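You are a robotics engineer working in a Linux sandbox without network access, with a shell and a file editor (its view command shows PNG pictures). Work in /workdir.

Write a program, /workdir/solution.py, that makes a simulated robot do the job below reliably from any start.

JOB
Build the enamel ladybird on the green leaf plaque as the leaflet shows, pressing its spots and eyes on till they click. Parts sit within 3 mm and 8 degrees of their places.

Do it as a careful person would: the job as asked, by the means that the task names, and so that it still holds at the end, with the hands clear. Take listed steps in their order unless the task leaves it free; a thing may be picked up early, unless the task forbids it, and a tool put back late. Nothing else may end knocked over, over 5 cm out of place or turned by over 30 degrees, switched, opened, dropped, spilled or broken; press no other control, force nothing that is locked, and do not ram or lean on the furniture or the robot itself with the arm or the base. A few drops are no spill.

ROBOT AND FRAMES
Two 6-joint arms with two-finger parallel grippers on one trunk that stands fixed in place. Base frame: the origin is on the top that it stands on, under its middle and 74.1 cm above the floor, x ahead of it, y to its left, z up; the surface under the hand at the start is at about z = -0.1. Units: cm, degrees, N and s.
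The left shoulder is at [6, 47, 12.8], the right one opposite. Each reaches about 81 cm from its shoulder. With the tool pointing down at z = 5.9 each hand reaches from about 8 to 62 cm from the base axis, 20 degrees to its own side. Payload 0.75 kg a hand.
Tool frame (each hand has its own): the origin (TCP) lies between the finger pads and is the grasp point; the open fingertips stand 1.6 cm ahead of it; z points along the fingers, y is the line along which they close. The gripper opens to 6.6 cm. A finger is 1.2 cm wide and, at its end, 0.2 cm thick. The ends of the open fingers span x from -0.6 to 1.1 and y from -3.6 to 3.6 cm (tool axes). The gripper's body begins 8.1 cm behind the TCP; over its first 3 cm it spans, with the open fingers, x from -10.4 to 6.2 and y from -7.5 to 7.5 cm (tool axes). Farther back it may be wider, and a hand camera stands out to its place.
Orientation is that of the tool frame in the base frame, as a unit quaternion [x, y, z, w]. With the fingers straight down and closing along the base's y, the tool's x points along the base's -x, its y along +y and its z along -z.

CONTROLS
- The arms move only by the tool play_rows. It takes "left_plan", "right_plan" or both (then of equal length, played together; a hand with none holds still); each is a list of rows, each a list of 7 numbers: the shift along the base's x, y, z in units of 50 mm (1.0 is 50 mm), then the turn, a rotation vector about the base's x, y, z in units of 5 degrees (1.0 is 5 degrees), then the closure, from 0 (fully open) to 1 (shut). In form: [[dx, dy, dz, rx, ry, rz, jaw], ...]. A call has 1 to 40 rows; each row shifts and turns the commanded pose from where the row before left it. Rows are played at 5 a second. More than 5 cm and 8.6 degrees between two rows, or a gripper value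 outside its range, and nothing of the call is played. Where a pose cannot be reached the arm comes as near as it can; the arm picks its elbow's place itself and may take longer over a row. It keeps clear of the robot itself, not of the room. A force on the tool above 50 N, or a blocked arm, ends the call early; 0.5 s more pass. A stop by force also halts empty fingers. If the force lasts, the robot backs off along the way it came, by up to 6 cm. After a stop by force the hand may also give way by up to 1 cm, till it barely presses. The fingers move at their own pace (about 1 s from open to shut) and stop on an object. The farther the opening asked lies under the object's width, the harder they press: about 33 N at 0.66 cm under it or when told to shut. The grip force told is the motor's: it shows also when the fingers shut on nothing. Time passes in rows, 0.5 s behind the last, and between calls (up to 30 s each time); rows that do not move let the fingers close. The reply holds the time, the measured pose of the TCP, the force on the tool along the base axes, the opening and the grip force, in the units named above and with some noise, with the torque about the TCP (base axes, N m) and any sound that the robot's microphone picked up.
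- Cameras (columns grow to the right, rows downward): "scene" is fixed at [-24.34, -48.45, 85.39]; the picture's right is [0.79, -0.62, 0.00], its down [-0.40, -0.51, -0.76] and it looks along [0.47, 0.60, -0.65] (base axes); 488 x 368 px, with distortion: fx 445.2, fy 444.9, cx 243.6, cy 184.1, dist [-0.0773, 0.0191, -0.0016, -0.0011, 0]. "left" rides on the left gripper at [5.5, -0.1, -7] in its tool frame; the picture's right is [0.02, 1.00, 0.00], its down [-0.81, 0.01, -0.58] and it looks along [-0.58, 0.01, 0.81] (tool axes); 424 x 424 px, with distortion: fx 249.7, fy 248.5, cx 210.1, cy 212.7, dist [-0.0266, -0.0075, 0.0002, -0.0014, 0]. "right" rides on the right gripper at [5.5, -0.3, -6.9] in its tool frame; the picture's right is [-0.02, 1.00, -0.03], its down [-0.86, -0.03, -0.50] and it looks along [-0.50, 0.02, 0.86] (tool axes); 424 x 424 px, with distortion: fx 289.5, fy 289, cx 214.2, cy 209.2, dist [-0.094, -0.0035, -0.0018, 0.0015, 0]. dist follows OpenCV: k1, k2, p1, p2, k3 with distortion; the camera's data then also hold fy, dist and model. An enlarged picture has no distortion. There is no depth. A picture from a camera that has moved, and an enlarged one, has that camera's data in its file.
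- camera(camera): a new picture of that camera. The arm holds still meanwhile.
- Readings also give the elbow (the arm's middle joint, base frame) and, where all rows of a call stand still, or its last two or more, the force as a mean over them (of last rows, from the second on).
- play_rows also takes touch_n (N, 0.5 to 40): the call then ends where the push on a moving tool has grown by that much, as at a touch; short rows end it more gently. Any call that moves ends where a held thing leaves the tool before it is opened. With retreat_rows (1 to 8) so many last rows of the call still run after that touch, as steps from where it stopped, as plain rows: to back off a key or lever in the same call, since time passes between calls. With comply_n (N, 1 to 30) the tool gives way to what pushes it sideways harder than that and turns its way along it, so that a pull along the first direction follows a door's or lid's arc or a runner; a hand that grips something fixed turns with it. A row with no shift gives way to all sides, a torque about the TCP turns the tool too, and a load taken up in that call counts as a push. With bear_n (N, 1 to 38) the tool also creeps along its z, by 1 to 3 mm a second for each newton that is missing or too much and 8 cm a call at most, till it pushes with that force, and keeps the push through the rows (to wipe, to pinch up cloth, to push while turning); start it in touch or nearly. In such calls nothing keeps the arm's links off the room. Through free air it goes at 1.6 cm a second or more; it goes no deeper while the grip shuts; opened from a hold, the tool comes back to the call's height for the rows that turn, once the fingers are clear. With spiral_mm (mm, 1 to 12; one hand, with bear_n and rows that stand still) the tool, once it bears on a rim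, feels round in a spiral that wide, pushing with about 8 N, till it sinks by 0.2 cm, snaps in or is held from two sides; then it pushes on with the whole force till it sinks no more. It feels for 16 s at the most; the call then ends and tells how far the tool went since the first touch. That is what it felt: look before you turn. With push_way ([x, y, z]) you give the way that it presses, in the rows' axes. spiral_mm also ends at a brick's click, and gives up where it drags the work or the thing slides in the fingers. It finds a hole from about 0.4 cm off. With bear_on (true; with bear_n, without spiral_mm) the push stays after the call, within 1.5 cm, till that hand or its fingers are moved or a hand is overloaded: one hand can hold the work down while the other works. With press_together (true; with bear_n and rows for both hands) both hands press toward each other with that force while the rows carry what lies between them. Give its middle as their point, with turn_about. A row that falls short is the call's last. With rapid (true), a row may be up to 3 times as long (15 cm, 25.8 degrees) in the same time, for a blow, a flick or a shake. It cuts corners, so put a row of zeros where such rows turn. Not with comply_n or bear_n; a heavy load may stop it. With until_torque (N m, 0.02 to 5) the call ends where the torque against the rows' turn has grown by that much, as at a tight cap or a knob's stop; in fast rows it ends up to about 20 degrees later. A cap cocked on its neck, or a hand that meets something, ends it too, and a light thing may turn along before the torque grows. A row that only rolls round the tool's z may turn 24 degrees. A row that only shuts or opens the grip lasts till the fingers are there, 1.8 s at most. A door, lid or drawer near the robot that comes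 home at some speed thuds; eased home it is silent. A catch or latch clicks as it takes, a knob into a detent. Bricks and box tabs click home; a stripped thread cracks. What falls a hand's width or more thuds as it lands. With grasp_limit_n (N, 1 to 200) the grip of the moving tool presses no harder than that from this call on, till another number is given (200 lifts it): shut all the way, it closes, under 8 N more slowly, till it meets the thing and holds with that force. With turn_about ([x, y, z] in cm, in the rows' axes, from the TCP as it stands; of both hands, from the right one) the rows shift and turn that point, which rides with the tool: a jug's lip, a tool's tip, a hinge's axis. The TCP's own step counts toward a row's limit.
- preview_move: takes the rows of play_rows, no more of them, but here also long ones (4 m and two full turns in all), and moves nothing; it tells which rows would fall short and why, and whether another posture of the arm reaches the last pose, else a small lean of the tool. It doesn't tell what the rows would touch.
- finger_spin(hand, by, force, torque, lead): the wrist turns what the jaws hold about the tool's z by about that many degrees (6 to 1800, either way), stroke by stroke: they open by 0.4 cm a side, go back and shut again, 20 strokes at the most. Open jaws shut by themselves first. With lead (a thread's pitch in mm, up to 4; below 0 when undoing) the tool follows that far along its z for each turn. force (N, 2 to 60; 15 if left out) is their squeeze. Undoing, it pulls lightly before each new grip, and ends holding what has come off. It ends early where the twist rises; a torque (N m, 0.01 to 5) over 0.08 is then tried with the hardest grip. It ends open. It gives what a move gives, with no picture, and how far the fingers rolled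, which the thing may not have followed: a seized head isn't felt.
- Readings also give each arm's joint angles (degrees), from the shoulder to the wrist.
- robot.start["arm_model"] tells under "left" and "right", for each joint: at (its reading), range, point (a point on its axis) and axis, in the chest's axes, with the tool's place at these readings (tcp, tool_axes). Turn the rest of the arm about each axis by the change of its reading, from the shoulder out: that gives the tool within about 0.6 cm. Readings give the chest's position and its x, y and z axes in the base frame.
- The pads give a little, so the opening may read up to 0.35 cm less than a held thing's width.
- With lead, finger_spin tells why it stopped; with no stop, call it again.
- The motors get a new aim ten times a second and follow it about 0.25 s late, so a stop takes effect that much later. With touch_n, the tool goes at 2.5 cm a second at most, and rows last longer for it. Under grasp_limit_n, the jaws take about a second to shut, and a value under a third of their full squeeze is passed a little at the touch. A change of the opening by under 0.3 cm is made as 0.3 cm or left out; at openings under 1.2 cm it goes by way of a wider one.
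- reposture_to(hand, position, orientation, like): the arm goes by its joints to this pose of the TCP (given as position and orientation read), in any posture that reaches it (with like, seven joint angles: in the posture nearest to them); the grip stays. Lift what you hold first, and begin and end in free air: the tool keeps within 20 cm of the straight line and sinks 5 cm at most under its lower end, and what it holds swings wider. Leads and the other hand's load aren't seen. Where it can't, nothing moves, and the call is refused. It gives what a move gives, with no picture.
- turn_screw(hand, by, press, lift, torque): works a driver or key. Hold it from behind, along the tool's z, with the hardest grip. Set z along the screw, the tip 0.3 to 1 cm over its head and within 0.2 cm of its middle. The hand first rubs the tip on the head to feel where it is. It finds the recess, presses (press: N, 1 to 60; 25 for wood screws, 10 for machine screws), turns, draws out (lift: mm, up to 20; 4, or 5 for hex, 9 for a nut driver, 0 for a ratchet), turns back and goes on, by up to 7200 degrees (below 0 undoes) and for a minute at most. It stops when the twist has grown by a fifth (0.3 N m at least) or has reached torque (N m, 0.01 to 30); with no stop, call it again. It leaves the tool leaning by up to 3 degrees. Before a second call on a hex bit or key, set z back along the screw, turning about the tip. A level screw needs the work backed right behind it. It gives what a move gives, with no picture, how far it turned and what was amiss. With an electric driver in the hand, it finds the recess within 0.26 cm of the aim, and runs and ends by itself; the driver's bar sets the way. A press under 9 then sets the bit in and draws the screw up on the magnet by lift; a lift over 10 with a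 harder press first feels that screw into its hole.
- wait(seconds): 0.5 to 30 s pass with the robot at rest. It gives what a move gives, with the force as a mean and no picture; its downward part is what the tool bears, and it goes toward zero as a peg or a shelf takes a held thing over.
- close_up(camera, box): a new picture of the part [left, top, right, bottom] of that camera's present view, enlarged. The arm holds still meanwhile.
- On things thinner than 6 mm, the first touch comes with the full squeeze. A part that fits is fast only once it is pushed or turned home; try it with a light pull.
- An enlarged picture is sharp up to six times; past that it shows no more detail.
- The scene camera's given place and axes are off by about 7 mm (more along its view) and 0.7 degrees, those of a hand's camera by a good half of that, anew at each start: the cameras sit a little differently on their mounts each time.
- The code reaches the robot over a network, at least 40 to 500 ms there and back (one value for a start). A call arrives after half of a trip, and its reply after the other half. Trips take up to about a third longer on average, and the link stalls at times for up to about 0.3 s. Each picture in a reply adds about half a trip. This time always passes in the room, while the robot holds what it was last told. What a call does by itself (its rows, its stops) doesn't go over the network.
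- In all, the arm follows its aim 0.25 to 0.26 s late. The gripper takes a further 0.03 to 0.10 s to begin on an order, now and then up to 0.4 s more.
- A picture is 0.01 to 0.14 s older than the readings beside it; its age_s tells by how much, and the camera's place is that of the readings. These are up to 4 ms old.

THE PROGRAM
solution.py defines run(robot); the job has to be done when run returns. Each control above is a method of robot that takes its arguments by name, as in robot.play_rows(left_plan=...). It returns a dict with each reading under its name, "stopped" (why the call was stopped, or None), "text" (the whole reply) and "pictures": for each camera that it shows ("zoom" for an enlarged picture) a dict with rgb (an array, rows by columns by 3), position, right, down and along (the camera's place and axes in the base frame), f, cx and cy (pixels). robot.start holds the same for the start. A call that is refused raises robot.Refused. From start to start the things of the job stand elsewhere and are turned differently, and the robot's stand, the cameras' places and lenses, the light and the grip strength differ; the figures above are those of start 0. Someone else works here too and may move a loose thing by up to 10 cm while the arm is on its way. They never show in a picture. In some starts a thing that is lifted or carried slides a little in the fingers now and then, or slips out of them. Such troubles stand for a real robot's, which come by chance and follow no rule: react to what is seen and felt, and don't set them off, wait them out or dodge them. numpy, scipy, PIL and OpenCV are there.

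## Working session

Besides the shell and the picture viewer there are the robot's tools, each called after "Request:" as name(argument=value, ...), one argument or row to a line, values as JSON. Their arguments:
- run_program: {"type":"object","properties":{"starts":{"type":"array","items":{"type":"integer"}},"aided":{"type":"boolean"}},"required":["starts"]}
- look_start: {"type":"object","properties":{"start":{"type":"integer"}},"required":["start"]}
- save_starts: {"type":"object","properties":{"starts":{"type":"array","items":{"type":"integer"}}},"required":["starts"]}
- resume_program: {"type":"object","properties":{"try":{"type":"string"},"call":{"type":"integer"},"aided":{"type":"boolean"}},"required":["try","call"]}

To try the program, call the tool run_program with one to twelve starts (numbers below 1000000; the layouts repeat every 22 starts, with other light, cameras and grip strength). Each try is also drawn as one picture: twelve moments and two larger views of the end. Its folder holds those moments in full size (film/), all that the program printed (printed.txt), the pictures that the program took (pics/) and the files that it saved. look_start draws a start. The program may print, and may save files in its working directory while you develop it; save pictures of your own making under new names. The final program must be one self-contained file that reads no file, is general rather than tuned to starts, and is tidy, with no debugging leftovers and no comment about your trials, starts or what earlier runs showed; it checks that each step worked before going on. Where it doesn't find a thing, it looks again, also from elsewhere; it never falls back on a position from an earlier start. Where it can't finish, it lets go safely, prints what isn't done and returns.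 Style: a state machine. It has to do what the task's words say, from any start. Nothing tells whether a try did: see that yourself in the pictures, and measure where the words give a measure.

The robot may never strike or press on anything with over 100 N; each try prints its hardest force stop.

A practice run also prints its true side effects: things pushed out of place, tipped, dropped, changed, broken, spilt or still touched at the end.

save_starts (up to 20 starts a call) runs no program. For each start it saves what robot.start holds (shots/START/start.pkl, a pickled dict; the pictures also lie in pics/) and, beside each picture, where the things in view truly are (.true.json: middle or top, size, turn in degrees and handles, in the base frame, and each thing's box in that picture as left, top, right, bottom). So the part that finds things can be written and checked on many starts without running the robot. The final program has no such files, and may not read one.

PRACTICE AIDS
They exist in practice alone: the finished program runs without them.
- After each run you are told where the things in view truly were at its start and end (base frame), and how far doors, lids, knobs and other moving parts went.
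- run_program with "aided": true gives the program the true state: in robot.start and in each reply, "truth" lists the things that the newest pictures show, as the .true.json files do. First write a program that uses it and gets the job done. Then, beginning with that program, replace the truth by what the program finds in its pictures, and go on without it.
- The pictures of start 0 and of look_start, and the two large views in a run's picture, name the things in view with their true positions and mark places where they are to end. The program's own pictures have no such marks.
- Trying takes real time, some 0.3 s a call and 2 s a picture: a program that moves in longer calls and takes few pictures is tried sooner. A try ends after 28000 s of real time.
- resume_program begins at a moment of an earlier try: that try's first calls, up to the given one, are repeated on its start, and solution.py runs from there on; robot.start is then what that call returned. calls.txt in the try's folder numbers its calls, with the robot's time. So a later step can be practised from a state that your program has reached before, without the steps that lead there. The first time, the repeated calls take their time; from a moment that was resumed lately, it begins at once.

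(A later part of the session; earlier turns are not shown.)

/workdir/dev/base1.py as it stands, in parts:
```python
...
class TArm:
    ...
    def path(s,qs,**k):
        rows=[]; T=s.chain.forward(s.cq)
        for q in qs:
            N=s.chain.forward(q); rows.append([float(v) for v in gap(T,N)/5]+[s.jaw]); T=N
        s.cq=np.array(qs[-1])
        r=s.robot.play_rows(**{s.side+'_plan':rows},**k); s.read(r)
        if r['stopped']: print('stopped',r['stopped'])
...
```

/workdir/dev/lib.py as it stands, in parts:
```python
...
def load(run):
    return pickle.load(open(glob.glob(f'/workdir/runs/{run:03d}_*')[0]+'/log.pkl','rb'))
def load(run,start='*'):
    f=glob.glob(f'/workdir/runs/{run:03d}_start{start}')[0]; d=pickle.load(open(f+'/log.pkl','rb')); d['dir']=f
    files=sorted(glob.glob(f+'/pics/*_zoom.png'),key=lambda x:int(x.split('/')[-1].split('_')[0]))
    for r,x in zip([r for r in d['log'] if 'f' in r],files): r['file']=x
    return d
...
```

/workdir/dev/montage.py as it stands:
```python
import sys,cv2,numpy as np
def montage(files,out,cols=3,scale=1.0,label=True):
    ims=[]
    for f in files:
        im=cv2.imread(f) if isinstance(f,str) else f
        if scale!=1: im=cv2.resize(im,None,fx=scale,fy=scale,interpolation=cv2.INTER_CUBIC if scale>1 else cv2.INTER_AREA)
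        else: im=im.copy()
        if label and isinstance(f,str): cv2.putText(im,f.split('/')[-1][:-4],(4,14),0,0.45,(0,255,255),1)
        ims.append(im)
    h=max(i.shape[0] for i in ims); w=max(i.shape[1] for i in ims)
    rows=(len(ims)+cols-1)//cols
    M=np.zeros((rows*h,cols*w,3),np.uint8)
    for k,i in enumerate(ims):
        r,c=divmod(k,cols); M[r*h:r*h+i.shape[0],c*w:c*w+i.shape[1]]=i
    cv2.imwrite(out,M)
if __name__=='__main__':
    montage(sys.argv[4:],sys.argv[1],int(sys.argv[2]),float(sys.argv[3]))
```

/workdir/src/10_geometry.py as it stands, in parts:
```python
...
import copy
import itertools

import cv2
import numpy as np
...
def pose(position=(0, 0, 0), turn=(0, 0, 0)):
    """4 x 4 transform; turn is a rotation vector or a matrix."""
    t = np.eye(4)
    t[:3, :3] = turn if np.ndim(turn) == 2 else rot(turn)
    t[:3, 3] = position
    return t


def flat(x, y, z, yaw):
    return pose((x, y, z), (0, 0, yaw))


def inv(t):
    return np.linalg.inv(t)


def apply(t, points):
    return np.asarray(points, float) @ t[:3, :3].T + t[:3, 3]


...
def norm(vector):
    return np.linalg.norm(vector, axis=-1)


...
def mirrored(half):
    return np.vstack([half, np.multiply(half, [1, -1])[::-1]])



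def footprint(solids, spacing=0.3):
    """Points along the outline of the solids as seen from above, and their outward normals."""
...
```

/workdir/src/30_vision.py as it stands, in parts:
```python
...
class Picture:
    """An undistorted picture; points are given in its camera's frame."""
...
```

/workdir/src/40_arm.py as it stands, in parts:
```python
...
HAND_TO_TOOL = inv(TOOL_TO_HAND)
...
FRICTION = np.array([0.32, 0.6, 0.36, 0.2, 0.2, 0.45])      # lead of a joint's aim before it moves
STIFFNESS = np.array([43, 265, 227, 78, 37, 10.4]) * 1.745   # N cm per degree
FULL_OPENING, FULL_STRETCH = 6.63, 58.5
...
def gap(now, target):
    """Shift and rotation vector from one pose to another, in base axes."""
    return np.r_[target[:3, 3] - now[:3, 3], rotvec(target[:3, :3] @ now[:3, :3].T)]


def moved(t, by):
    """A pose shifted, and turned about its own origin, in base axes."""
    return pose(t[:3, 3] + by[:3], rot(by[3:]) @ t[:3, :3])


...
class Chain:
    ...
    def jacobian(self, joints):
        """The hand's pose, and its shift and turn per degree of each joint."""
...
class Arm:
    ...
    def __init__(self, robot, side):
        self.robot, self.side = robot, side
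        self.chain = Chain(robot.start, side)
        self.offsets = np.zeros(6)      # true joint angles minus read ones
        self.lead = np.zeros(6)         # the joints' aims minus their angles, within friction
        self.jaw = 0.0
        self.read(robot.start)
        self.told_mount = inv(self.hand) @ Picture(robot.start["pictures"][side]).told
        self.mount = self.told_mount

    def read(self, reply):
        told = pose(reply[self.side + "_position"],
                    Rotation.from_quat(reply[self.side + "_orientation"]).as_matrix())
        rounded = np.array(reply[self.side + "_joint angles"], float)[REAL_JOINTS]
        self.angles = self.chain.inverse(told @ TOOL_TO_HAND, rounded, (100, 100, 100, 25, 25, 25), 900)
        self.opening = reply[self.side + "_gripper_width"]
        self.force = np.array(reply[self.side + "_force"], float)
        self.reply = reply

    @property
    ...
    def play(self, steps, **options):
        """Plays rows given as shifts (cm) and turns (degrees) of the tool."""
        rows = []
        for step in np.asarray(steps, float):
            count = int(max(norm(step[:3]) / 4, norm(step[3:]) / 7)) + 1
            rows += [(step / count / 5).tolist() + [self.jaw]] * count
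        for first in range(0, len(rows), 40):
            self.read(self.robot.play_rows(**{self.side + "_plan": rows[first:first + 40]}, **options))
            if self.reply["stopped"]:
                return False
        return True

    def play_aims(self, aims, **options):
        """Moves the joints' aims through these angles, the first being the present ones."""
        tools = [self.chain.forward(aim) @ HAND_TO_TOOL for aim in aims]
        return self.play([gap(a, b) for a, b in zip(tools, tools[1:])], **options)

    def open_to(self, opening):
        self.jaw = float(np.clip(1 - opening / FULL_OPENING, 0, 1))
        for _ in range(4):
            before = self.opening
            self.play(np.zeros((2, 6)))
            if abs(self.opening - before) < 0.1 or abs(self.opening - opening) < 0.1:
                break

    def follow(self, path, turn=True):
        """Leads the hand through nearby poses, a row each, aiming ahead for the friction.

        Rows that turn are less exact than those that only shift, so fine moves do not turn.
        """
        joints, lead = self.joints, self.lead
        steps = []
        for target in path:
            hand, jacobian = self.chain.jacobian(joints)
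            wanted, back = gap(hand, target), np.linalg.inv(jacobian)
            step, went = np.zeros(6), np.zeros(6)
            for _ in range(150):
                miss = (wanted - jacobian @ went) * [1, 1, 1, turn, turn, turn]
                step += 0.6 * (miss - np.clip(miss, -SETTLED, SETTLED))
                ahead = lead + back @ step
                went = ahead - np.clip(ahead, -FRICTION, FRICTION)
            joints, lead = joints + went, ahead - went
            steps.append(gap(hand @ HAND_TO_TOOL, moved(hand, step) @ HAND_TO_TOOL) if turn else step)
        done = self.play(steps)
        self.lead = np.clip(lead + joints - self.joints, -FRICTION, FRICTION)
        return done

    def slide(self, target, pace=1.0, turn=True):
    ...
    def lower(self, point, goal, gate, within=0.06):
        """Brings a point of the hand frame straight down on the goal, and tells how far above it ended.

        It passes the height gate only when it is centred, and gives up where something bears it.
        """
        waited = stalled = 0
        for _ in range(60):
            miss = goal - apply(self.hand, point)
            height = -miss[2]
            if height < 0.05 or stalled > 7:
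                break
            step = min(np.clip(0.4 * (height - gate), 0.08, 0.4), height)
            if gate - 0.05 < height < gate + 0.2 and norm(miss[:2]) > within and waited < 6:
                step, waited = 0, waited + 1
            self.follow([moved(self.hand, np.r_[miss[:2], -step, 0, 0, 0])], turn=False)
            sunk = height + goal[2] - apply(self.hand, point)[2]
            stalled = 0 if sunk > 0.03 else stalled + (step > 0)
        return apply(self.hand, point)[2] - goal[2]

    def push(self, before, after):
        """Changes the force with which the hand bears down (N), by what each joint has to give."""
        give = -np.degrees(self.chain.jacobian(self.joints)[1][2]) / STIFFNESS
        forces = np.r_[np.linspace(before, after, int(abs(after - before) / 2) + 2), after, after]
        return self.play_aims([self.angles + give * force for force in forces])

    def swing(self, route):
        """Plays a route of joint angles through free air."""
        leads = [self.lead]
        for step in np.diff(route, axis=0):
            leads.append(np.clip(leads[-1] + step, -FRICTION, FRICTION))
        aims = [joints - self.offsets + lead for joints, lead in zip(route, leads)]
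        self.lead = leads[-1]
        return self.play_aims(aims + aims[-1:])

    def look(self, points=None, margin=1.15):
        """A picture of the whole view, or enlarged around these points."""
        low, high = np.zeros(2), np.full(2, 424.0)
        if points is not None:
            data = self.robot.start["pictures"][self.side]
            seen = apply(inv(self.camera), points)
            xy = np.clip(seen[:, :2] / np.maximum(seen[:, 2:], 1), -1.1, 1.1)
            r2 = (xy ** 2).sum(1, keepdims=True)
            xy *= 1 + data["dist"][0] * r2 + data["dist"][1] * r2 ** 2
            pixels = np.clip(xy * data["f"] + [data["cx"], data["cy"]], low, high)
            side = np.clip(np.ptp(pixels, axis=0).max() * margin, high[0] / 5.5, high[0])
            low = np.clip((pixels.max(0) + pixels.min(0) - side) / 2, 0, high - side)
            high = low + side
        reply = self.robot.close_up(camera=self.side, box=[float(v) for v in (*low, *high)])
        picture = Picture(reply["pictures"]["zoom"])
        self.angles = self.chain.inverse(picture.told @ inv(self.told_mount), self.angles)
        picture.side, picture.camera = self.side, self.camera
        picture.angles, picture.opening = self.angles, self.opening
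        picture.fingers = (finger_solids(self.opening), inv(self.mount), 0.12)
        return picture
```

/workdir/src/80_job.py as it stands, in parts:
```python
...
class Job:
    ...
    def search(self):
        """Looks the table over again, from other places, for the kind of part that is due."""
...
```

```bash
cd /workdir && sed -n 1,52p runs/014_start21/trace.txt | cut -c1-260; echo ...;  sed -n '53,234p' runs/014_start21/trace.txt | grep -v -E "^(left_|right_|chest|t:)" | cut -c1-200 | sed -n 1,140p
```

```text
[0] 0s prepare (8, 'left wing case')
[14] 12s find_plaque (8, 'left wing case')
[16] 15s calibrate (8, 'left wing case')
[  1.05   0.07   0.26  -1.53   0.04   2.07  -0.08   0.04   0.1    0.18   0.03   0.02   0.09   0.54  -0.3   -1.31   2.93   0.45  -0.01  -0.06  -0.38  -0.38  -0.03  -0.04  -0.64   0.96  38.52   9.44
 -18.83] [ 5.  1.  1.  6.  4. 11. 10.  2. 20.  5.  7.  2.  7.  2. 11. 13. 17. 11.  5. 17.]
[53] 73s survey (8, 'left wing case')
   1 ['collar 34,-11 1.90', 'eye 27,36 1.80', 'eye 37,-3 1.75', 'feeler 36,27 1.74', 'feeler 51,32 1.65', 'head 40,-10 1.83', 'left wing case 31,-19 1.85', 'leg 60,33 1.80', 'leg 36,41 1.78', 'leg 41,44 1.76', 'leg 48,26 1.74', 'leg 37,34 1.71', 'leg 32,45 1.7
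[100] 142s choose (8, 'left wing case')
   right [ 31.4  -19.25  -0.12] yaw -14 grip 0 lean -0 [20.64 -4.35]
[100] 142s pick (8, 'left wing case')
  #104 _sight_loose sup 0.96/206 x [-0.01  0.03  0.03 -0.07]
  #107 _sight_loose sup 0.98/217 x [-0.03 -0.02  0.02  0.03]
  lower gate 1.00: 5@189 1@143 8@112 23@85 6@64 8@50 4@32 20@33 4@22 5@9 3@-0 turned [-0.1   0.2  -0.01] stretch 39
  #118 _sight_loose sup 0.98/223 x [ 0.01  0.    0.03 -0.01]
  jaws 0.00 -> 5.14 [-0.06  0.05 -0.01  0.16  0.13 -0.12]
  #123 _sight_held sup 0.99/202 x [ 0.02  0.01  0.03 -0.02 -0.5  -0.1 ]
[122] 160s lay_aside (8, 'left wing case')
  #125 _sight_held sup 0.99/199 x [ 0.02  0.01  0.03 -0.03 -0.46 -0.08]
  lower gate -1.00: 15@105 14@66 12@30 3@7 2@5 2@5 2@5 2@5 2@5 2@5 1@5 turned [ 0.14  0.02 -0.01] stretch 49
[139] 175s choose (8, 'left wing case')
   left [20.01  0.   -0.11] yaw -43 grip 0 lean -0 None
[139] 175s pick (8, 'left wing case')
  #144 _sight_loose sup 0.98/197 x [-0.05  0.04 -0.02 -0.  ]
  #147 _sight_loose sup 0.97/197 x [-0.    0.01 -0.01  0.02]
  lower gate 1.00: 26@187 8@142 21@103 17@98 7@95 19@94 8@90 9@83 5@65 10@53 7@33 9@14 6@-3 turned [ 0.48  0.17 -0.14] stretch 51
  #160 _sight_loose sup 0.97/201 x [-0.01  0.01 -0.01 -0.01]
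  jaws 0.00 -> 5.14 [ 0.   -0.    0.02 -0.05 -0.03  0.  ]
  #165 _sight_held sup 0.99/183 x [-0.04  0.    0.02 -0.04 -0.45  0.26]
[164] 198s fit (8, 'left wing case')
  #167 _sight_plaque sup 0.84/318 x [-0.03  0.01 -0.02 -0.02]
  #170 _sight_held sup 0.96/180 x [-0.07  0.01  0.06 -0.04 -0.42  0.26]
  #171 _sight_plaque sup 0.85/367 x [-0.01 -0.01  0.   -0.02]
  lower gate 1.63: 37@212 35@170 10@167 1@167 10@167 5@167 5@164 3@160 5@142 4@129 6@110 9@96 8@73 8@58 3@44 1@30 3@24 4@25 2@18 4@12 3@2 turned [ 0.25  0.2  -0.09] stretch 48
[190] 219s release (8, 'left wing case')
  jaws 5.97 -> 5.95 [ 0.04 -0.03 -0.01 -0.09 -0.11 -0.01]
[193] 223s check (8, 'left wing case')
  #196 _sight_plaque sup 0.86/776 x [-0.   -0.01  0.01  0.05]
  #197 check sup 0.97/177 x [ 0.02 -0.   -0.02  0.91 -0.66  0.15]
[196] 225s choose (12, 'spot')
   right [ 49.43 -14.68   0.02] yaw -180 grip 180 lean 24 [16.  0.]
[196] 225s pick (12, 'spot')
  #201 _sight_loose sup 0.88/99 x [-0.04  0.02 -0.    0.  ]
  #204 _sight_loose sup 0.88/130 x [ 0.02 -0.02  0.02 -0.  ]
  lower gate 1.00: 26@211 16@161 22@114 27@83 8@72 6@56 12@42 3@32 6@17 23@20 8@10 10@5 turned [-0.58  0.7  -0.28] stretch 48
  #216 _sight_loose sup 0.85/136 x [-0.01 -0.01  0.   -0.  ]
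  jaws 0.00 -> 1.72 [-0.03 -0.01 -0.01 -0.    0.05  0.06]
  #221 _sight_held sup 0.98/105 x [ 0.01 -0.01  0.06 -0.05 -0.03  0.  ]
[220] 248s lay_aside (12, 'spot')
  #223 _sight_held sup 0.87/105 x [ 0.01 -0.02  0.04  0.04 -0.11  0.  ]
  lower gate -1.00: 62@38 21@20 12@15 14@15 14@14 14@14 16@13 15@13 16@14 16@12 15@12 turned [ 1.86  0.19 -0.09] stretch 52
[238] 273s choose (12, 'spot')
   left [15.94  0.14  0.02] yaw -88 grip 90 lean -0 None
...
[238] 273s pick (12, 'spot')
  #243 _sight_loose sup 0.91/89 x [-0.01 -0.11 -0.04  0.  ]
  #246 _sight_loose sup 0.87/119 x [ 0.01 -0.01  0.    0.  ]
  lower gate 1.00: 18@183 11@152 10@132 4@110 7@104 8@99 4@81 21@45 5@24 6@9 5@-10 turned [0.87 0.22 0.04] stretch 49
  #257 _sight_loose sup 0.87/135 x [ 0.02 -0.02  0.03 -0.  ]
  jaws 0.00 -> 1.78 [-0.06 -0.01  0.03 -0.13  0.13  0.05]
  #262 _sight_held sup 0.92/90 x [-0.01 -0.01  0.02  0.    0.05  0.  ]
[261] 293s fit (12, 'spot')
  #264 _sight_plaque sup 0.80/347 x [ 0.01 -0.05  0.01  0.2 ]
  #267 _sight_held sup 0.93/89 x [-0.01 -0.01  0.01  0.01  0.08 -0.  ]
  #268 _sight_plaque sup 0.84/269 x [-0.    0.01  0.    0.07]
  lower gate 0.58: 20@100 30@59 11@52 9@50 2@25 4@21 4@16 2@15 2@13 2@13 3@12 3@12 4@12 4@12 3@13 turned [ 0.29 -0.2   0.75] stretch 50
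press
   truth [] tip over seat 0.24 [[1.3, 2.4]]
  push 3 [ 0.01 -0.01  0.04 -0.13 -0.18  0.02] [ 0.   0.4 13.4] 1.78
  push 6 [-0.02  0.   -0.01 -0.07  0.09 -0.01] [-5.9  7.7 12.7] 1.78
  push 9 [ 0.02 -0.   -0.02 -0.06 -0.09 -0.01] [-3.5  6.1 16.6] 1.78
  push 12 [-0.01 -0.01  0.   -0.02  0.   -0.05] [-3.6  5.3 19.2] 1.78
  push 15 [-0.01 -0.   -0.01  0.01  0.01  0.1 ] [ 1.   0.5 21.4] 1.78
  push 18 [ 0.01  0.    0.   -0.   -0.01  0.  ] [-1.1  2.6 24.3] 1.78
   truth [] tip over seat 0.24 [[1.3, 2.4]]
left joints allow a turn about the tool's z of: [200.0, -140.0]
  push 0 [-0.02 -0.02  0.02  0.07  0.04 -0.07] [-3.7  5.  10.8] 1.78
   truth [] tip over seat 0.28 [[1.3, 2.4]]
  jaws 0.00 -> 0.0 [ 0.06 -0.09  0.18 -0.27 -0.25 -0.01]
  lower gate 0.90: 34@173 34@172 5@149 1@131 1@111 5@95 10@78 6@76 6@76 6@76 2@76 15@76 9@59 9@61 4@51 8@50 7@43 5@39 5@28 3@24 4@23 6@24 6@23 5@24 6@24 5@23 5@24 6@23 turned [-1.92 -1.67 -0.05] stret
   truth [] tip over seat 1.09 [[1.3, 2.4]]
  push 6 [-0.02 -0.02 -0.02 -0.17 -0.22  0.37] [ 0.9  1.6 12.7] 0.0
  push 12 [-0.04  0.04 -0.01  0.11  0.01  0.03] [-1.6  2.9 16. ] 0.0
  push 18 [-0.01  0.01 -0.02 -0.01 -0.01 -0.11] [-1.7  2.5 22. ] 0.0
  SOUND 327 heard: snap
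  push 24 [ 0.04  0.01 -0.09 -0.03 -0.14  0.09] [-1.1  1.9 26.2] 0.0
  push 30 [0. 0. 0. 0. 0. 0.] [ 3.1 -1.6 30.9] 0.0
  push 36 [-0.02  0.   -0.01  0.01  0.04  0.01] [ 3.  -1.1 37.3] 0.0
  push 42 [-0.    0.   -0.01  0.    0.   -0.  ] [-0.2  1.1 42. ] 0.0
   truth [] tip over seat 0.92 [[1.3, 2.4]]
  push 0 [-0.02  0.01  0.06  0.11  0.05  0.02] [0.4 1.3 6.3] 0.0
  lower gate 1.20: 17@226 7@189 5@157 11@159 3@143 11@118 11@72 10@67 4@55 8@36 7@-12 turned [-0.69 -0.58 -0.11] stretch 50
  jaws 0.00 -> 1.78 [-0.02  0.01 -0.11  0.04  0.13  0.03]
pull
  push -3 [ 0.    0.01 -0.   -0.05  0.06 -0.02] [-10.1   9.2  -1.4] 1.78
  push -6 [ 0.01  0.    0.    0.04 -0.05  0.03] [-3.6  3.5 -2.8] 1.78
  push -9 [ 0.    0.    0.01 -0.01  0.01 -0.05] [-8.3  8.9 -8. ] 1.78
  push -12 [ 0.08 -0.05  0.03 -0.08 -0.23  0.02] [-4.   3.7 -7.6] 1.78
  push -15 [ 0.16 -0.06  0.14 -0.08 -0.24 -0.  ] [-1.   0.3 -9.3] 1.78
   truth [] tip over seat 0.23 [[1.4, 2.6]]
  push 0 [-0.02  0.05 -0.19  0.1   0.15  0.05] [ 0.7 -1.9  2.4] 1.78
[354] 388s release (12, 'spot')
  jaws 2.58 -> 2.57 [0. 0. 0. 0. 0. 0.]
[357] 390s check (12, 'spot')
  #360 _sight_plaque sup 0.82/450 x [ 0.23 -0.01  0.01 -0.38]
  #361 check sup 0.89/61 x [-0.    0.03  0.02 -0.24 -1.51 -0.11]
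[360] 391s choose (11, 'head')
   right [ 39.8  -10.26  -0.13] yaw -107 grip 90 lean -0 [19.68  5.6 ]
[360] 391s pick (11, 'head')
  #365 _sight_loose sup 0.98/251 x [ 0.08 -0.05  0.02 -0.15]
  #368 _sight_loose sup 0.94/280 x [ 0.01 -0.02  0.01 -0.08]
  lower gate 1.00: 9@195 5@142 12@108 15@92 13@77 3@70 3@56 7@47 20@46 8@44 2@31 11@30 7@23 11@2 turned [-0.58  0.43  0.15] stretch 51
  #382 _sight_loose sup 0.96/289 x [ 0.03 -0.    0.03 -0.02]
  jaws 0.00 -> 3.5 [-0.03 -0.05 -0.03 -0.01  0.   -0.01]
  #387 _sight_held sup 0.96/260 x [-0.01 -0.   -0.05  0.07 -0.27 -0.36]
[386] 408s lay_aside (11, 'head')
  #389 _sight_held sup 0.97/261 x [-0.02 -0.   -0.04  0.22 -0.18 -0.37]
  lower gate -1.00: 8@107 6@65 8@20 13@2 turned [-0.34  0.06  0.07] stretch 49
[396] 418s choose (11, 'head')
   left [17.95 -0.12 -0.12] yaw -17 grip 90 lean -0 None
[396] 418s pick (11, 'head')
  #401 _sight_loose sup 0.97/261 x [-0.07 -0.07 -0.04  0.02]
  #404 _sight_loose sup 0.94/289 x [ 0.   -0.   -0.03  0.04]
  lower gate 1.00: 29@199 10@163 19@114 9@100 10@88 6@80 8@77 16@75 14@76 12@76 5@69 9@52 5@40 7@25 7@6 11@-11 turned [ 0.54  0.07 -0.14] stretch 49
  #420 _sight_loose sup 0.96/301 x [-0.  0.  0. -0.]
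  jaws 0.00 -> 3.5 [-0.    0.05 -0.16  0.18 -0.03 -0.05]
  #425 _sight_held sup 0.96/262 x [ 0.04 -0.02 -0.03 -0.02 -0.66  0.07]
[424] 435s fit (11, 'head')
  #427 _sight_plaque sup 0.81/408 x [ 0.   -0.01 -0.07 -0.27]
  #430 _sight_held sup 0.97/264 x [ 0.04 -0.02 -0.02  0.12 -0.18  0.16]
  #431 _sight_plaque sup 0.80/282 x [-0.01  0.02 -0.01  0.09]
  lower gate 1.63: 4@230 7@193 19@181 15@180 2@177 17@178 8@176 3@175 3@164 9@163 7@163 1@162 5@156 4@156 4@127 6@111 1@98 5@86 2@77 8@67 4@48 4@37 2@29 5@25 5@-1 turned [-0.01 -0.1   0.31] stretch 56
[454] 455s release (11, 'head')
  jaws 4.31 -> 4.3 [-0.01  0.   -0.    0.01  0.03  0.07]
[457] 458s check (11, 'head')
  #460 _sight_plaque sup 0.75/634 x [ 0.    0.01 -0.05 -0.15]
  #461 check sup 0.95/258 x [-0.05 -0.05  0.08 -0.52  0.94  0.73]
[460] 460s choose (18, 'eye')
   left [27.26 36.28 -0.04] yaw 0 grip 0 lean -0 None
[460] 460s pick (18, 'eye')
  #464 _sight_loose sup 1.00/98 x [-0.05 -0.01 -0.01 -0.  ]
  #467 _sight_loose sup 1.00/134 x [-0.01  0.   -0.02  0.  ]
  lower gate 1.00: 14@179 5@135 3@105 6@81 7@55 9@41 25@2 turned [ 0.41  0.68 -0.18] stretch 26
  #474 _sight_loose sup 1.00/153 x [ 0.03 -0.02  0.02 -0.  ]
  jaws 0.00 -> 1.33 [ 0.03 -0.03  0.02 -0.27 -0.02 -0.17]
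  #479 _sight_held sup 0.86/102 x [ 0.03 -0.02 -0.05  0.   -0.59 -0.  ]
[478] 473s fit (18, 'eye')
  #481 _sight_plaque sup 0.73/508 x [-0.04 -0.01 -0.1   0.1 ]
  #484 _sight_held sup 0.96/102 x [-0.01 -0.02  0.01  0.01 -0.86 -0.  ]
  #485 _sight_plaque sup 0.71/407 x [ 0.02  0.02 -0.07 -0.19]
  lower gate 0.58: 17@139 8@94 12@54 6@56 5@47 6@48 6@48 3@55 3@48 3@43 7@39 4@32 4@32 4@23 4@13 6@13 6@13 6@13 5@13 4@13 4@13 5@13 5@12 turned [-1.07 -0.98 -0.69] stretch 55
press
   truth [] tip over seat 0.37 [[1.3, 2.4]]
  push 3 [ 0.    0.02  0.01 -0.3  -0.19  0.03] [ 8.1 -8.5  8.2] 1.33
  push 6 [-0.02  0.02  0.01 -0.13  0.07 -0.05] [ 0.6 -1.8  7.6] 1.33
  push 9 [0. 0. 0. 0. 0. 0.] [ 1.  -2.9  9.4] 1.33
  SOUND 511 heard: snap
  push 12 [ 0.03 -0.05 -0.09 -0.05 -0.09  0.08] [ 6.7 -6.4 13.1] 1.33
  push 15 [-0.    0.01 -0.01  0.06  0.04 -0.1 ] [-2.9  1.5 12.7] 1.33
  push 18 [-0.   -0.01 -0.01  0.01  0.02  0.1 ] [ 2.6 -3.1 17.4] 1.33
   truth [] tip over seat 0.26 [[1.3, 2.4]]
left joints allow a turn about the tool's z of: [190.0, -150.0]
  push 0 [-0.02 -0.01  0.05 -0.05 -0.02 -0.09] [ 3.4 -4.3  3. ] 1.33
   truth [] tip over seat 0.32 [[1.3, 2.4]]
  jaws 0.00 -> 0.0 [ 0.02 -0.07  0.33 -0.02 -0.01 -0.01]
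  lower gate 0.90: 20@306 19@290 3@248 3@206 6@171 5@127 4@102 4@81 11@51 13@18 12@18 11@19 3@21 2@21 1@20 1@21 2@20 2@20 turned [-0.32 -0.33 -0.22] stretch 55
   truth [] tip over seat 0.92 [[1.3, 2.4]]
  push 6 [ 0.03 -0.04  0.02 -0.33 -0.37  0.04] [ 0.1  1.9 19.7] 0.0
  push 12 [ 0.01 -0.02 -0.01 -0.07 -0.07 -0.  ] [ 2.1 -0.6 26.9] 0.0
  push 18 [ 0.   -0.   -0.    0.03  0.03 -0.  ] [-7.9  9.  26. ] 0.0
  push 24 [ 0.02 -0.02 -0.02 -0.01 -0.01  0.  ] [-12.1  12.1  29.4] 0.0
  push 30 [ 0.01 -0.   -0.   -0.03 -0.03  0.  ] [-6.   6.4 36.3] 0.0
  push 36 [-0.   -0.01 -0.01 -0.   -0.   -0.  ] [-1.4  3.3 42.3] 0.0
  STOP 545 stopped in row 6 (left hand): the force on the tool passed its limit at 50 N (the readings are from after the stop); the commanded pose is now the measured one
  push 42 [-0.16 -0.17  0.07 -0.27  0.14 -0.09] [-5.2  4.4  0.1] 0.0
   truth [] tip over seat 0.95 [[1.3, 2.4]]
  push 0 [ 1.96 -1.83  4.63 -4.45 -4.78 -0.02] [-0.5  0.5 -5.9] 0.0
  lower gate 1.20: 281@728 49@794 14@754 19@686 25@607 4@601 13@529 27@442 27@415 8@362 14@322 35@311 11@268 7@227 10@176 8@145 10@116 31@84 2@76 5@72 14@72 13@73 2@71 6@69 4@57 9@41 8@23 2@12 9@-8 tu
  jaws 0.00 -> 1.38 [-0.03 -0.07 -0.07 -0.25  0.07 -0.01]
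pull
  push -3 [-0.    0.   -0.    0.01 -0.01 -0.1 ] [ 9.  -8.4  1.3] 1.38
  push -6 [-0.    0.02 -0.   -0.02  0.01  0.06] [ 3.1 -4.6 -3.1] 1.38
  push -9 [-0.   -0.    0.   -0.01  0.01  0.15] [ 1.5 -2.6 -4.2] 1.38
  push -12 [ 0.08  0.01  0.01  0.02 -0.2  -0.02] [-3.6  3.1 -9. ] 1.38
  push -15 [ 0.12 -0.23  0.1  -0.52 -0.3  -0.14] [ 5.  -5.9 -8.5] 1.38
   truth [] tip over seat 0.25 [[1.4, 2.5]]
  push 0 [ 0.07  0.23 -0.09  0.09 -0.1   0.39] [ 10.7 -10.3   3.2] 1.38
[587] 592s release (18, 'eye')
  jaws 2.21 -> 2.18 [-0.03 -0.02 -0.   -0.07  0.08  0.02]
[590] 595s check (18, 'eye')
  #593 _sight_plaque sup 0.78/703 x [ 0.36  0.09 -0.13  0.18]
  #594 check sup 1.00/121 x [-0.   -0.    0.03  0.04  0.03 -0.16]
[593] 596s choose 
[593] 596s finish 
```

```bash
cd /workdir
python3 - <<'E'
import sys; sys.path.insert(0,'dev')
from lib import *
for run,s in ((13,1),(14,0),(14,21)):
    d=load(run,s); prev=None; out=[]
    for r in d['log']:
        if r['state']!=prev and r['state'] in('pick','fit','lay_aside'):
            out.append((r['camera']@inv(r['mount']))[2,3]-r['table'])
        prev=r['state']
    print(np.round(out,1))
print(d['start'].keys()); print(d['start']['text'][:300] if 'text' in d['start'] else None)
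E
sed -n 168,190p runs/014_start0/trace.txt | cut -c1-200; ls view | head -50
```

```text
[7.2 7.7 8.1 7.3 8.4 7.5 6.8 7.6 6.6 8.4 6.5 8.2 6.7 8.3 6.2 8.  6.8 8.1 6.7 8.  6.4 7.9 8.8 6.9 8.7 7.5 7.3 7.6 7.5 7.6 6.5 7.5 7.3 7.4 7.2 7.4]
[6.7 8.5 6.3 8.3 6.5 7.9 6.4 8.  6.8 7.9 9.1 6.9]
[8.  7.6 6.4 8.3 6.4 8.1 6.5 7.9 6.5 8.1 6.6 7.9 8.1 6.6]
dict_keys(['stopped', 'text', 't', 'left_position', 'left_orientation', 'left_force', 'left_moment', 'left_gripper_width', 'left_grip_force', 'left_joint angles', 'left_elbow', 'right_position', 'right_orientation', 'right_force', 'right_moment', 'right_gripper_width', 'right_grip_force', 'right_joint angles', 'right_elbow', 'chest position', 'chest axes', 'truth', 'pictures', 'arm_model'])
t: 0.0
left_position: [29.69, 29.57, 30.34]
left_orientation: [0.0, 1.0, 0.006, -0.008]
left_force: [0.1, 0.1, -0.3]
left_moment: [-0.01, 0.03, -0.04]
left_gripper_width: 6.6
left_grip_force: 0.0
left_joint angles: [36.4, -10.0, 0.0, 86.6, 0.0, 104.6, 36.3]
left_elbow: [6.5, 46.59, 43.4]
right_posit
t: 610.7
left_position: [46.63, 16.07, 4.97]
left_orientation: [0.233, 0.972, -0.024, 0.001]
left_force: [7.1, -5.0, 24.5]
left_mean force: [6.99, -4.13, 24.77]
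left_moment: [0.2, 0.16, 0.04]
left_gripper_width: 1.37
left_grip_force: 33.0
left_joint angles: [36.3, 34.9, 0.0, 72.6, 2.7, 71.4, 8.4]
left_elbow: [23.81, 33.91, 34.01]
right_position: [27.76, -44.36, 25.35]
right_orientation: [0.004, 1.0, -0.005, 0.0]
right_force: [5.3, 0.3, 2.5]
right_mean force: [5.3, 1.15, 3.14]
right_moment: [-0.02, -0.1, 0.11]
right_gripper_width: 5.0
right_grip_force: 0.1
right_joint angles: [7.4, -26.2, 0.0, 110.5, -0.5, 95.8, 7.8]
right_elbow: [-1.81, -48.0, 42.4]
left joints allow a turn about the tool's z of: [180.0, -160.0]
chest position: [-0.0, 0.02, 12.79]
chest axes: [[1.0, 0.0, 0.0004], [0.0, 1.0, 0.0001], [-0.0004, -0.0001, 1.0]]
  push 0 [-0.   -0.01  0.02  0.2   0.2   0.1 ] [-5.7  4.7  3.7] 1.37
m.png
m1.png
sc0.png
sc1.png
sc2.png
sc3.png
```

View /workdir/start0/pics/000_scene.png

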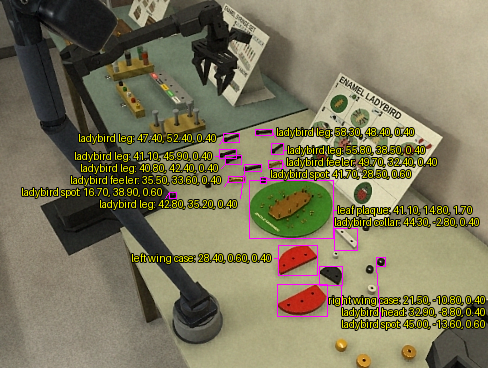

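```bash
cd /workdir && python3 - <<'E'
import re
def sub(path,a,b,n=1):
    s=open(path).read(); assert s.count(a)>=1,(path,a); open(path,'w').write(s.replace(a,b) if n==0 else s.replace(a,b,n))
p='src/10_geometry.py'
sub(p,'import itertools\n','import itertools\nimport re\n')
sub(p,'[::-1]])\n\n\n\ndef footprint','[::-1]])\n\n\ndef footprint')
p='src/40_arm.py'
sub(p,'''        self.jaw = 0.0
''','''        self.excess = np.zeros(6)       # and beyond it, as gathered in fine moves
        self.jaw = self.load = 0.0
        self.clicked = False
''')
sub(p,'''        self.reply = reply
''','''        self.listen(reply)

    def listen(self, reply):
        self.clicked |= bool(re.search("heard:.*(snap|click)", reply["text"]))

    @property
    def holding(self):
        return self.jaw == 1 and self.opening > 0.15
''')
sub(p,'''            self.read(self.robot.play_rows(**{self.side + "_plan": rows[first:first + 40]}, **options))
            if self.reply["stopped"]:
                return False
''','''            reply = self.robot.play_rows(**{self.side + "_plan": rows[first:first + 40]}, **options)
            self.read(reply)
            if reply["stopped"]:
                self.lead, self.excess, self.load = np.zeros(6), np.zeros(6), 0.0
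                return False
''')
sub(p,'''    def open_to(self, opening):
        self.jaw = float(np.clip(1 - opening / FULL_OPENING, 0, 1))
        for _ in range(4):
            before = self.opening
            self.play(np.zeros((2, 6)))
''','''    def open_to(self, opening, **options):
        self.jaw = float(np.clip(1 - opening / FULL_OPENING, 0, 1))
        for _ in range(6):
            before = self.opening
            self.play(np.zeros((2, 6)), **options)
''')
sub(p,'''        done = self.play(steps)
        self.lead = np.clip(lead + joints - self.joints, -FRICTION, FRICTION)
        return done
''','''        if not self.play(steps):
            return False
        ahead = lead + joints - self.joints
        self.lead = np.clip(ahead, -FRICTION, FRICTION)
        self.excess = self.excess + ahead - self.lead
        return True
''')
sub(p,'''            if height < 0.05 or stalled > 7:
                break
''','''            if height < 0.05 or stalled > 5:
                break
            if height > gate and not stalled:
                self.excess = np.zeros(6)
''')
sub(p,'''            self.follow([moved(self.hand, np.r_[miss[:2], -step, 0, 0, 0])], turn=False)
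            sunk''','''            if not self.follow([moved(self.hand, np.r_[miss[:2], -step, 0, 0, 0])], turn=False):
                break
            sunk''')
sub(p,'''        waited = stalled = 0
''','''        waited, stalled, self.excess = 0, 0, np.zeros(6)
''')
s=open(p).read()
a=s.index('    def push(self'); b=s.index('    def swing(')
s=s[:a]+'''    def ease(self):
        """Stops pushing on what has held the hand back."""
        back = -(self.chain.jacobian(self.joints)[1] @ self.excess) * [1, 1, 1, 0, 0, 0]
        self.excess = np.zeros(6)
        if norm(back) > 0.15:
            self.play([back / 3] * 3)

    def wiggle(self, point, angle):
        """Turns the hand to and fro about the upright through one of its points."""
        tool, pivot = self.hand @ HAND_TO_TOOL, pose(apply(self.hand, point))
        tools = [pivot @ flat(0, 0, 0, angle * np.sin(phase)) @ inv(pivot) @ tool
                 for phase in np.linspace(0, 2 * np.pi, 17)]
        return self.play([gap(a, b) for a, b in zip(tools, tools[1:])])

    def push(self, force):
        """Bears down with this force (N), by aiming each joint as far ahead as it has to give."""
        give = -np.degrees(self.chain.jacobian(self.joints)[1][2]) / STIFFNESS
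        ramp = np.r_[np.linspace(self.load, force, int(abs(force - self.load) / 2) + 2), force, force]
        self.load = force
        return self.play_aims([self.angles + give * load for load in ramp])

'''+s[b:]
s=s.replace('''        picture = Picture(reply["pictures"]["zoom"])
''','''        self.listen(reply)
        picture = Picture(reply["pictures"]["zoom"])
''')
open(p,'w').write(s)
E
sed -n 1,60p dev/t4.py | head -70; grep -n "lower gate" runs/013_start1/trace.txt | cut -c1-330 | sed -n 1,22p
```

```text
from lib import *
import itertools
def standing_points(pictures, z):
    """Printed marks well above the table, located from pairs of pictures."""
    sift = cv2.SIFT_create(contrastThreshold=0.02)
    marks = []
    for picture in pictures:
        keys, codes = sift.detectAndCompute(cv2.cvtColor(picture.rgb, cv2.COLOR_RGB2GRAY), None)
        if len(keys):
            rays = picture.ray([key.pt for key in keys]) @ picture.camera[:3, :3].T
            marks.append((picture.camera[:3, 3], rays / norm(rays)[:, None], codes))
    points = [np.empty((0, 3))]
    for (eye, rays, codes), (other, other_rays, other_codes) in itertools.combinations(marks, 2):
        pairs = [m for m in cv2.BFMatcher(crossCheck=True).match(codes, other_codes) if m.distance < 220]
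        a, b = rays[[m.queryIdx for m in pairs]], other_rays[[m.trainIdx for m in pairs]]
        across = np.cross(a, b)
        sine = norm(across) + 1e-9
        depth = (np.cross(other - eye, b) * across).sum(1) / sine ** 2
        good = (sine > 0.12) & (abs(across @ (other - eye)) < 0.2 * sine) & (depth > 14) & (depth < 70)
        points.append((eye + a * depth[:, None])[good])
    points = np.vstack(points)
    return points[points[:, 2] > z + 4]

def boards(points, z):
    """Leaning boards, such as the leaflet, that bear these marks: each as a solid with what is behind it."""
    chance, found = np.random.default_rng(0), []
    while len(points) > 25:
        best = np.zeros(len(points), bool)
        for a, b, c in points[chance.integers(len(points), size=(600, 3))]:
            normal = np.cross(b - a, c - a)
            if norm(normal) > 10 and abs(normal[2]) < 0.7 * norm(normal):
                on = (abs((points - a) @ normal) < 0.5 * norm(normal)) & (norm(points - a) < 35)
                best = on if on.sum() > best.sum() else best
        if best.sum() < 25:
            break
        middle = points[best].mean(0)
        normal = np.linalg.svd(points[best] - middle, full_matrices=False)[2][2]
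        normal *= np.sign(normal[:2] @ middle[:2])
        frame = flat(*middle, np.degrees(np.arctan2(normal[1], normal[0])))
        local = apply(inv(frame), points[abs((points - middle) @ normal) < 0.7])
        across = np.sort(local[:, 1])
        across = max(np.split(across, np.flatnonzero(np.diff(across) > 10) + 1), key=len)
        slope, low, high = -normal[2] / norm(normal[:2]), z - middle[2], np.percentile(local[:, 2], 98) + 4
        print(best.sum(),np.degrees(np.arctan(slope)),high-low,across[-1]-across[0])
        found.append(Solid(np.vstack([level(box(slope * h, max(slope * high, slope * low) + 2, across[0] - 3, across[-1] + 3), h)
                                      for h in (low, high)])).at(frame))
        points = points[(found[-1].distance(points) > 3) & ~best]
    return found
ims=[]
for run,st in ((10,1),(11,0),(11,3),(11,11),(11,15)):
    d=load(run,st); P=pics(d,'survey|find'); z=d['log'][-1]['x'][24]
    k=4; Y,X=np.meshgrid(np.arange(70,-50,-1/k),np.arange(90,30,-1/k)); W=np.dstack([X,Y,0*X+z]); acc=np.zeros(X.shape+(3,)); best=np.zeros(X.shape)
    for p in P:
        c=apply(inv(p.camera),W); u=p.project(c); ok=p.shows(u)&(c[...,2]>1)
        im=p.sample(u,p.rgb); w=ok*(p.camera[2,3]/norm(c))*np.where((u[...,1]>160)&(im.max(2)<75),.1,1)
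        acc[w>best]=im[w>best]; best=np.maximum(best,w)
    im=acc[:,:,::-1].astype(np.uint8).copy()
    t=time.time(); B=boards(standing_points(P,z),z); print(time.time()-t)
    for b in B: cv2.polylines(im,[np.c_[(70-b.points[:4,1])*k,(90-b.points[:4,0])*k].astype(np.int32)],True,(255,0,255))
    ims.append(im)
12:  lower gate 1.00: 12@183 14@149 8@122 3@113 2@99 6@86 9@68 5@59 4@39 8@19 20@-8 turned [-0.14  0.66 -0.38] stretch 34
20:  lower gate 0.79: 2@144 7@112 14@90 12@76 7@68 7@60 9@59 10@53 11@48 1@37 3@23 2@6 3@-13 turned [-0.16  0.08 -0.15] stretch 40
31:  lower gate 1.00: 2@185 8@146 15@113 24@95 12@98 6@93 13@93 6@86 2@81 6@69 9@55 17@27 7@11 2@2 turned [0.08 0.81 0.03] stretch 35
39:  lower gate 0.91: 11@162 33@113 13@103 13@96 5@93 10@93 12@95 4@94 11@95 5@94 3@90 3@75 4@61 4@62 3@48 1@42 1@42 1@43 2@42 2@42 2@41 2@41 2@41 2@40 turned [-0.03 -0.03 -0.  ] stretch 46
50:  lower gate 1.00: 17@181 2@133 4@100 15@69 10@40 4@25 22@21 0@7 8@4 turned [0.16 0.39 0.35] stretch 36
58:  lower gate 0.91: 1@160 5@123 2@107 19@75 15@69 13@63 10@58 7@54 7@54 5@39 4@39 4@37 1@36 1@35 2@35 3@34 7@34 7@34 turned [ 0.38  0.81 -0.69] stretch 49
69:  lower gate 1.00: 24@182 6@152 8@131 2@121 3@114 6@114 4@101 7@93 6@89 1@83 2@75 3@55 15@27 11@13 7@-3 turned [-0.62  0.3   0.29] stretch 42
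75:  lower gate -1.00: 13@96 13@55 9@9 4@-1 turned [-0.03 -0.01  0.45] stretch 50
81:  lower gate 1.00: 10@194 7@170 9@142 3@121 8@109 8@98 19@74 18@54 7@49 22@46 3@34 3@24 7@18 6@11 2@-2 turned [ 0.2   0.03 -0.42] stretch 48
89:  lower gate 1.79: 13@258 15@204 14@187 4@191 7@186 3@186 15@186 4@183 7@173 3@162 7@153 8@150 1@137 1@128 2@124 2@114 1@101 4@89 1@75 2@62 4@42 4@34 4@14 4@7 5@4 turned [0.49 0.56 0.19] stretch 39
100:  lower gate 1.00: 27@194 7@158 14@122 24@86 23@59 5@47 5@34 7@14 21@14 11@13 9@11 10@-8 turned [-1.19  0.49  0.56] stretch 51
106:  lower gate -1.00: 19@92 20@36 9@8 2@9 14@8 15@8 15@8 10@8 10@8 9@8 8@8 turned [-0.27  0.1   0.67] stretch 49
112:  lower gate 1.00: 4@185 1@144 2@123 3@109 18@87 9@83 4@77 1@74 3@69 22@66 8@63 6@61 7@58 6@41 3@17 14@-12 turned [-0.12  0.09  0.02] stretch 49
120:  lower gate 0.80: 19@175 14@129 18@94 11@88 8@83 5@91 13@86 2@85 8@83 4@82 5@76 6@71 2@63 3@54 2@44 3@35 2@25 0@13 3@5 3@-1 turned [-0.21 -0.04  0.54] stretch 43
131:  lower gate 1.00: 22@172 18@170 17@133 3@115 11@112 3@97 14@97 11@96 4@93 7@89 7@73 8@60 11@41 7@27 14@9 3@-5 turned [-0.12  0.05 -0.03] stretch 56
137:  lower gate -1.00: 50@59 7@20 12@5 11@3 turned [0.05 0.04 0.12] stretch 50
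143:  lower gate 1.00: 21@161 25@104 4@89 2@69 9@71 9@59 10@54 7@39 6@2 turned [ 0.6   0.1  -0.08] stretch 50
151:  lower gate 0.45: 26@107 25@58 10@46 6@38 4@31 2@27 3@22 3@21 6@4 turned [0.24 0.59 0.06] stretch 47
162:  lower gate 1.00: 12@161 20@115 12@91 4@63 1@37 23@37 5@27 7@17 8@12 5@-0 turned [-0.35  0.38  0.38] stretch 48
168:  lower gate -1.00: 28@84 31@17 6@9 18@11 14@9 11@9 11@8 2@8 3@7 5@6 5@6 turned [0.63 0.07 0.61] stretch 50
174:  lower gate 1.00: 20@187 23@131 1@115 7@115 2@96 5@84 9@63 22@36 9@23 8@14 11@14 15@15 3@5 turned [ 0.96  0.24 -0.35] stretch 50
182:  lower gate 1.10: 23@164 23@119 10@106 7@97 4@86 4@85 4@84 4@70 4@61 6@42 4@26 5@2 turned [0.13 0.08 0.1 ] stretch 49
```

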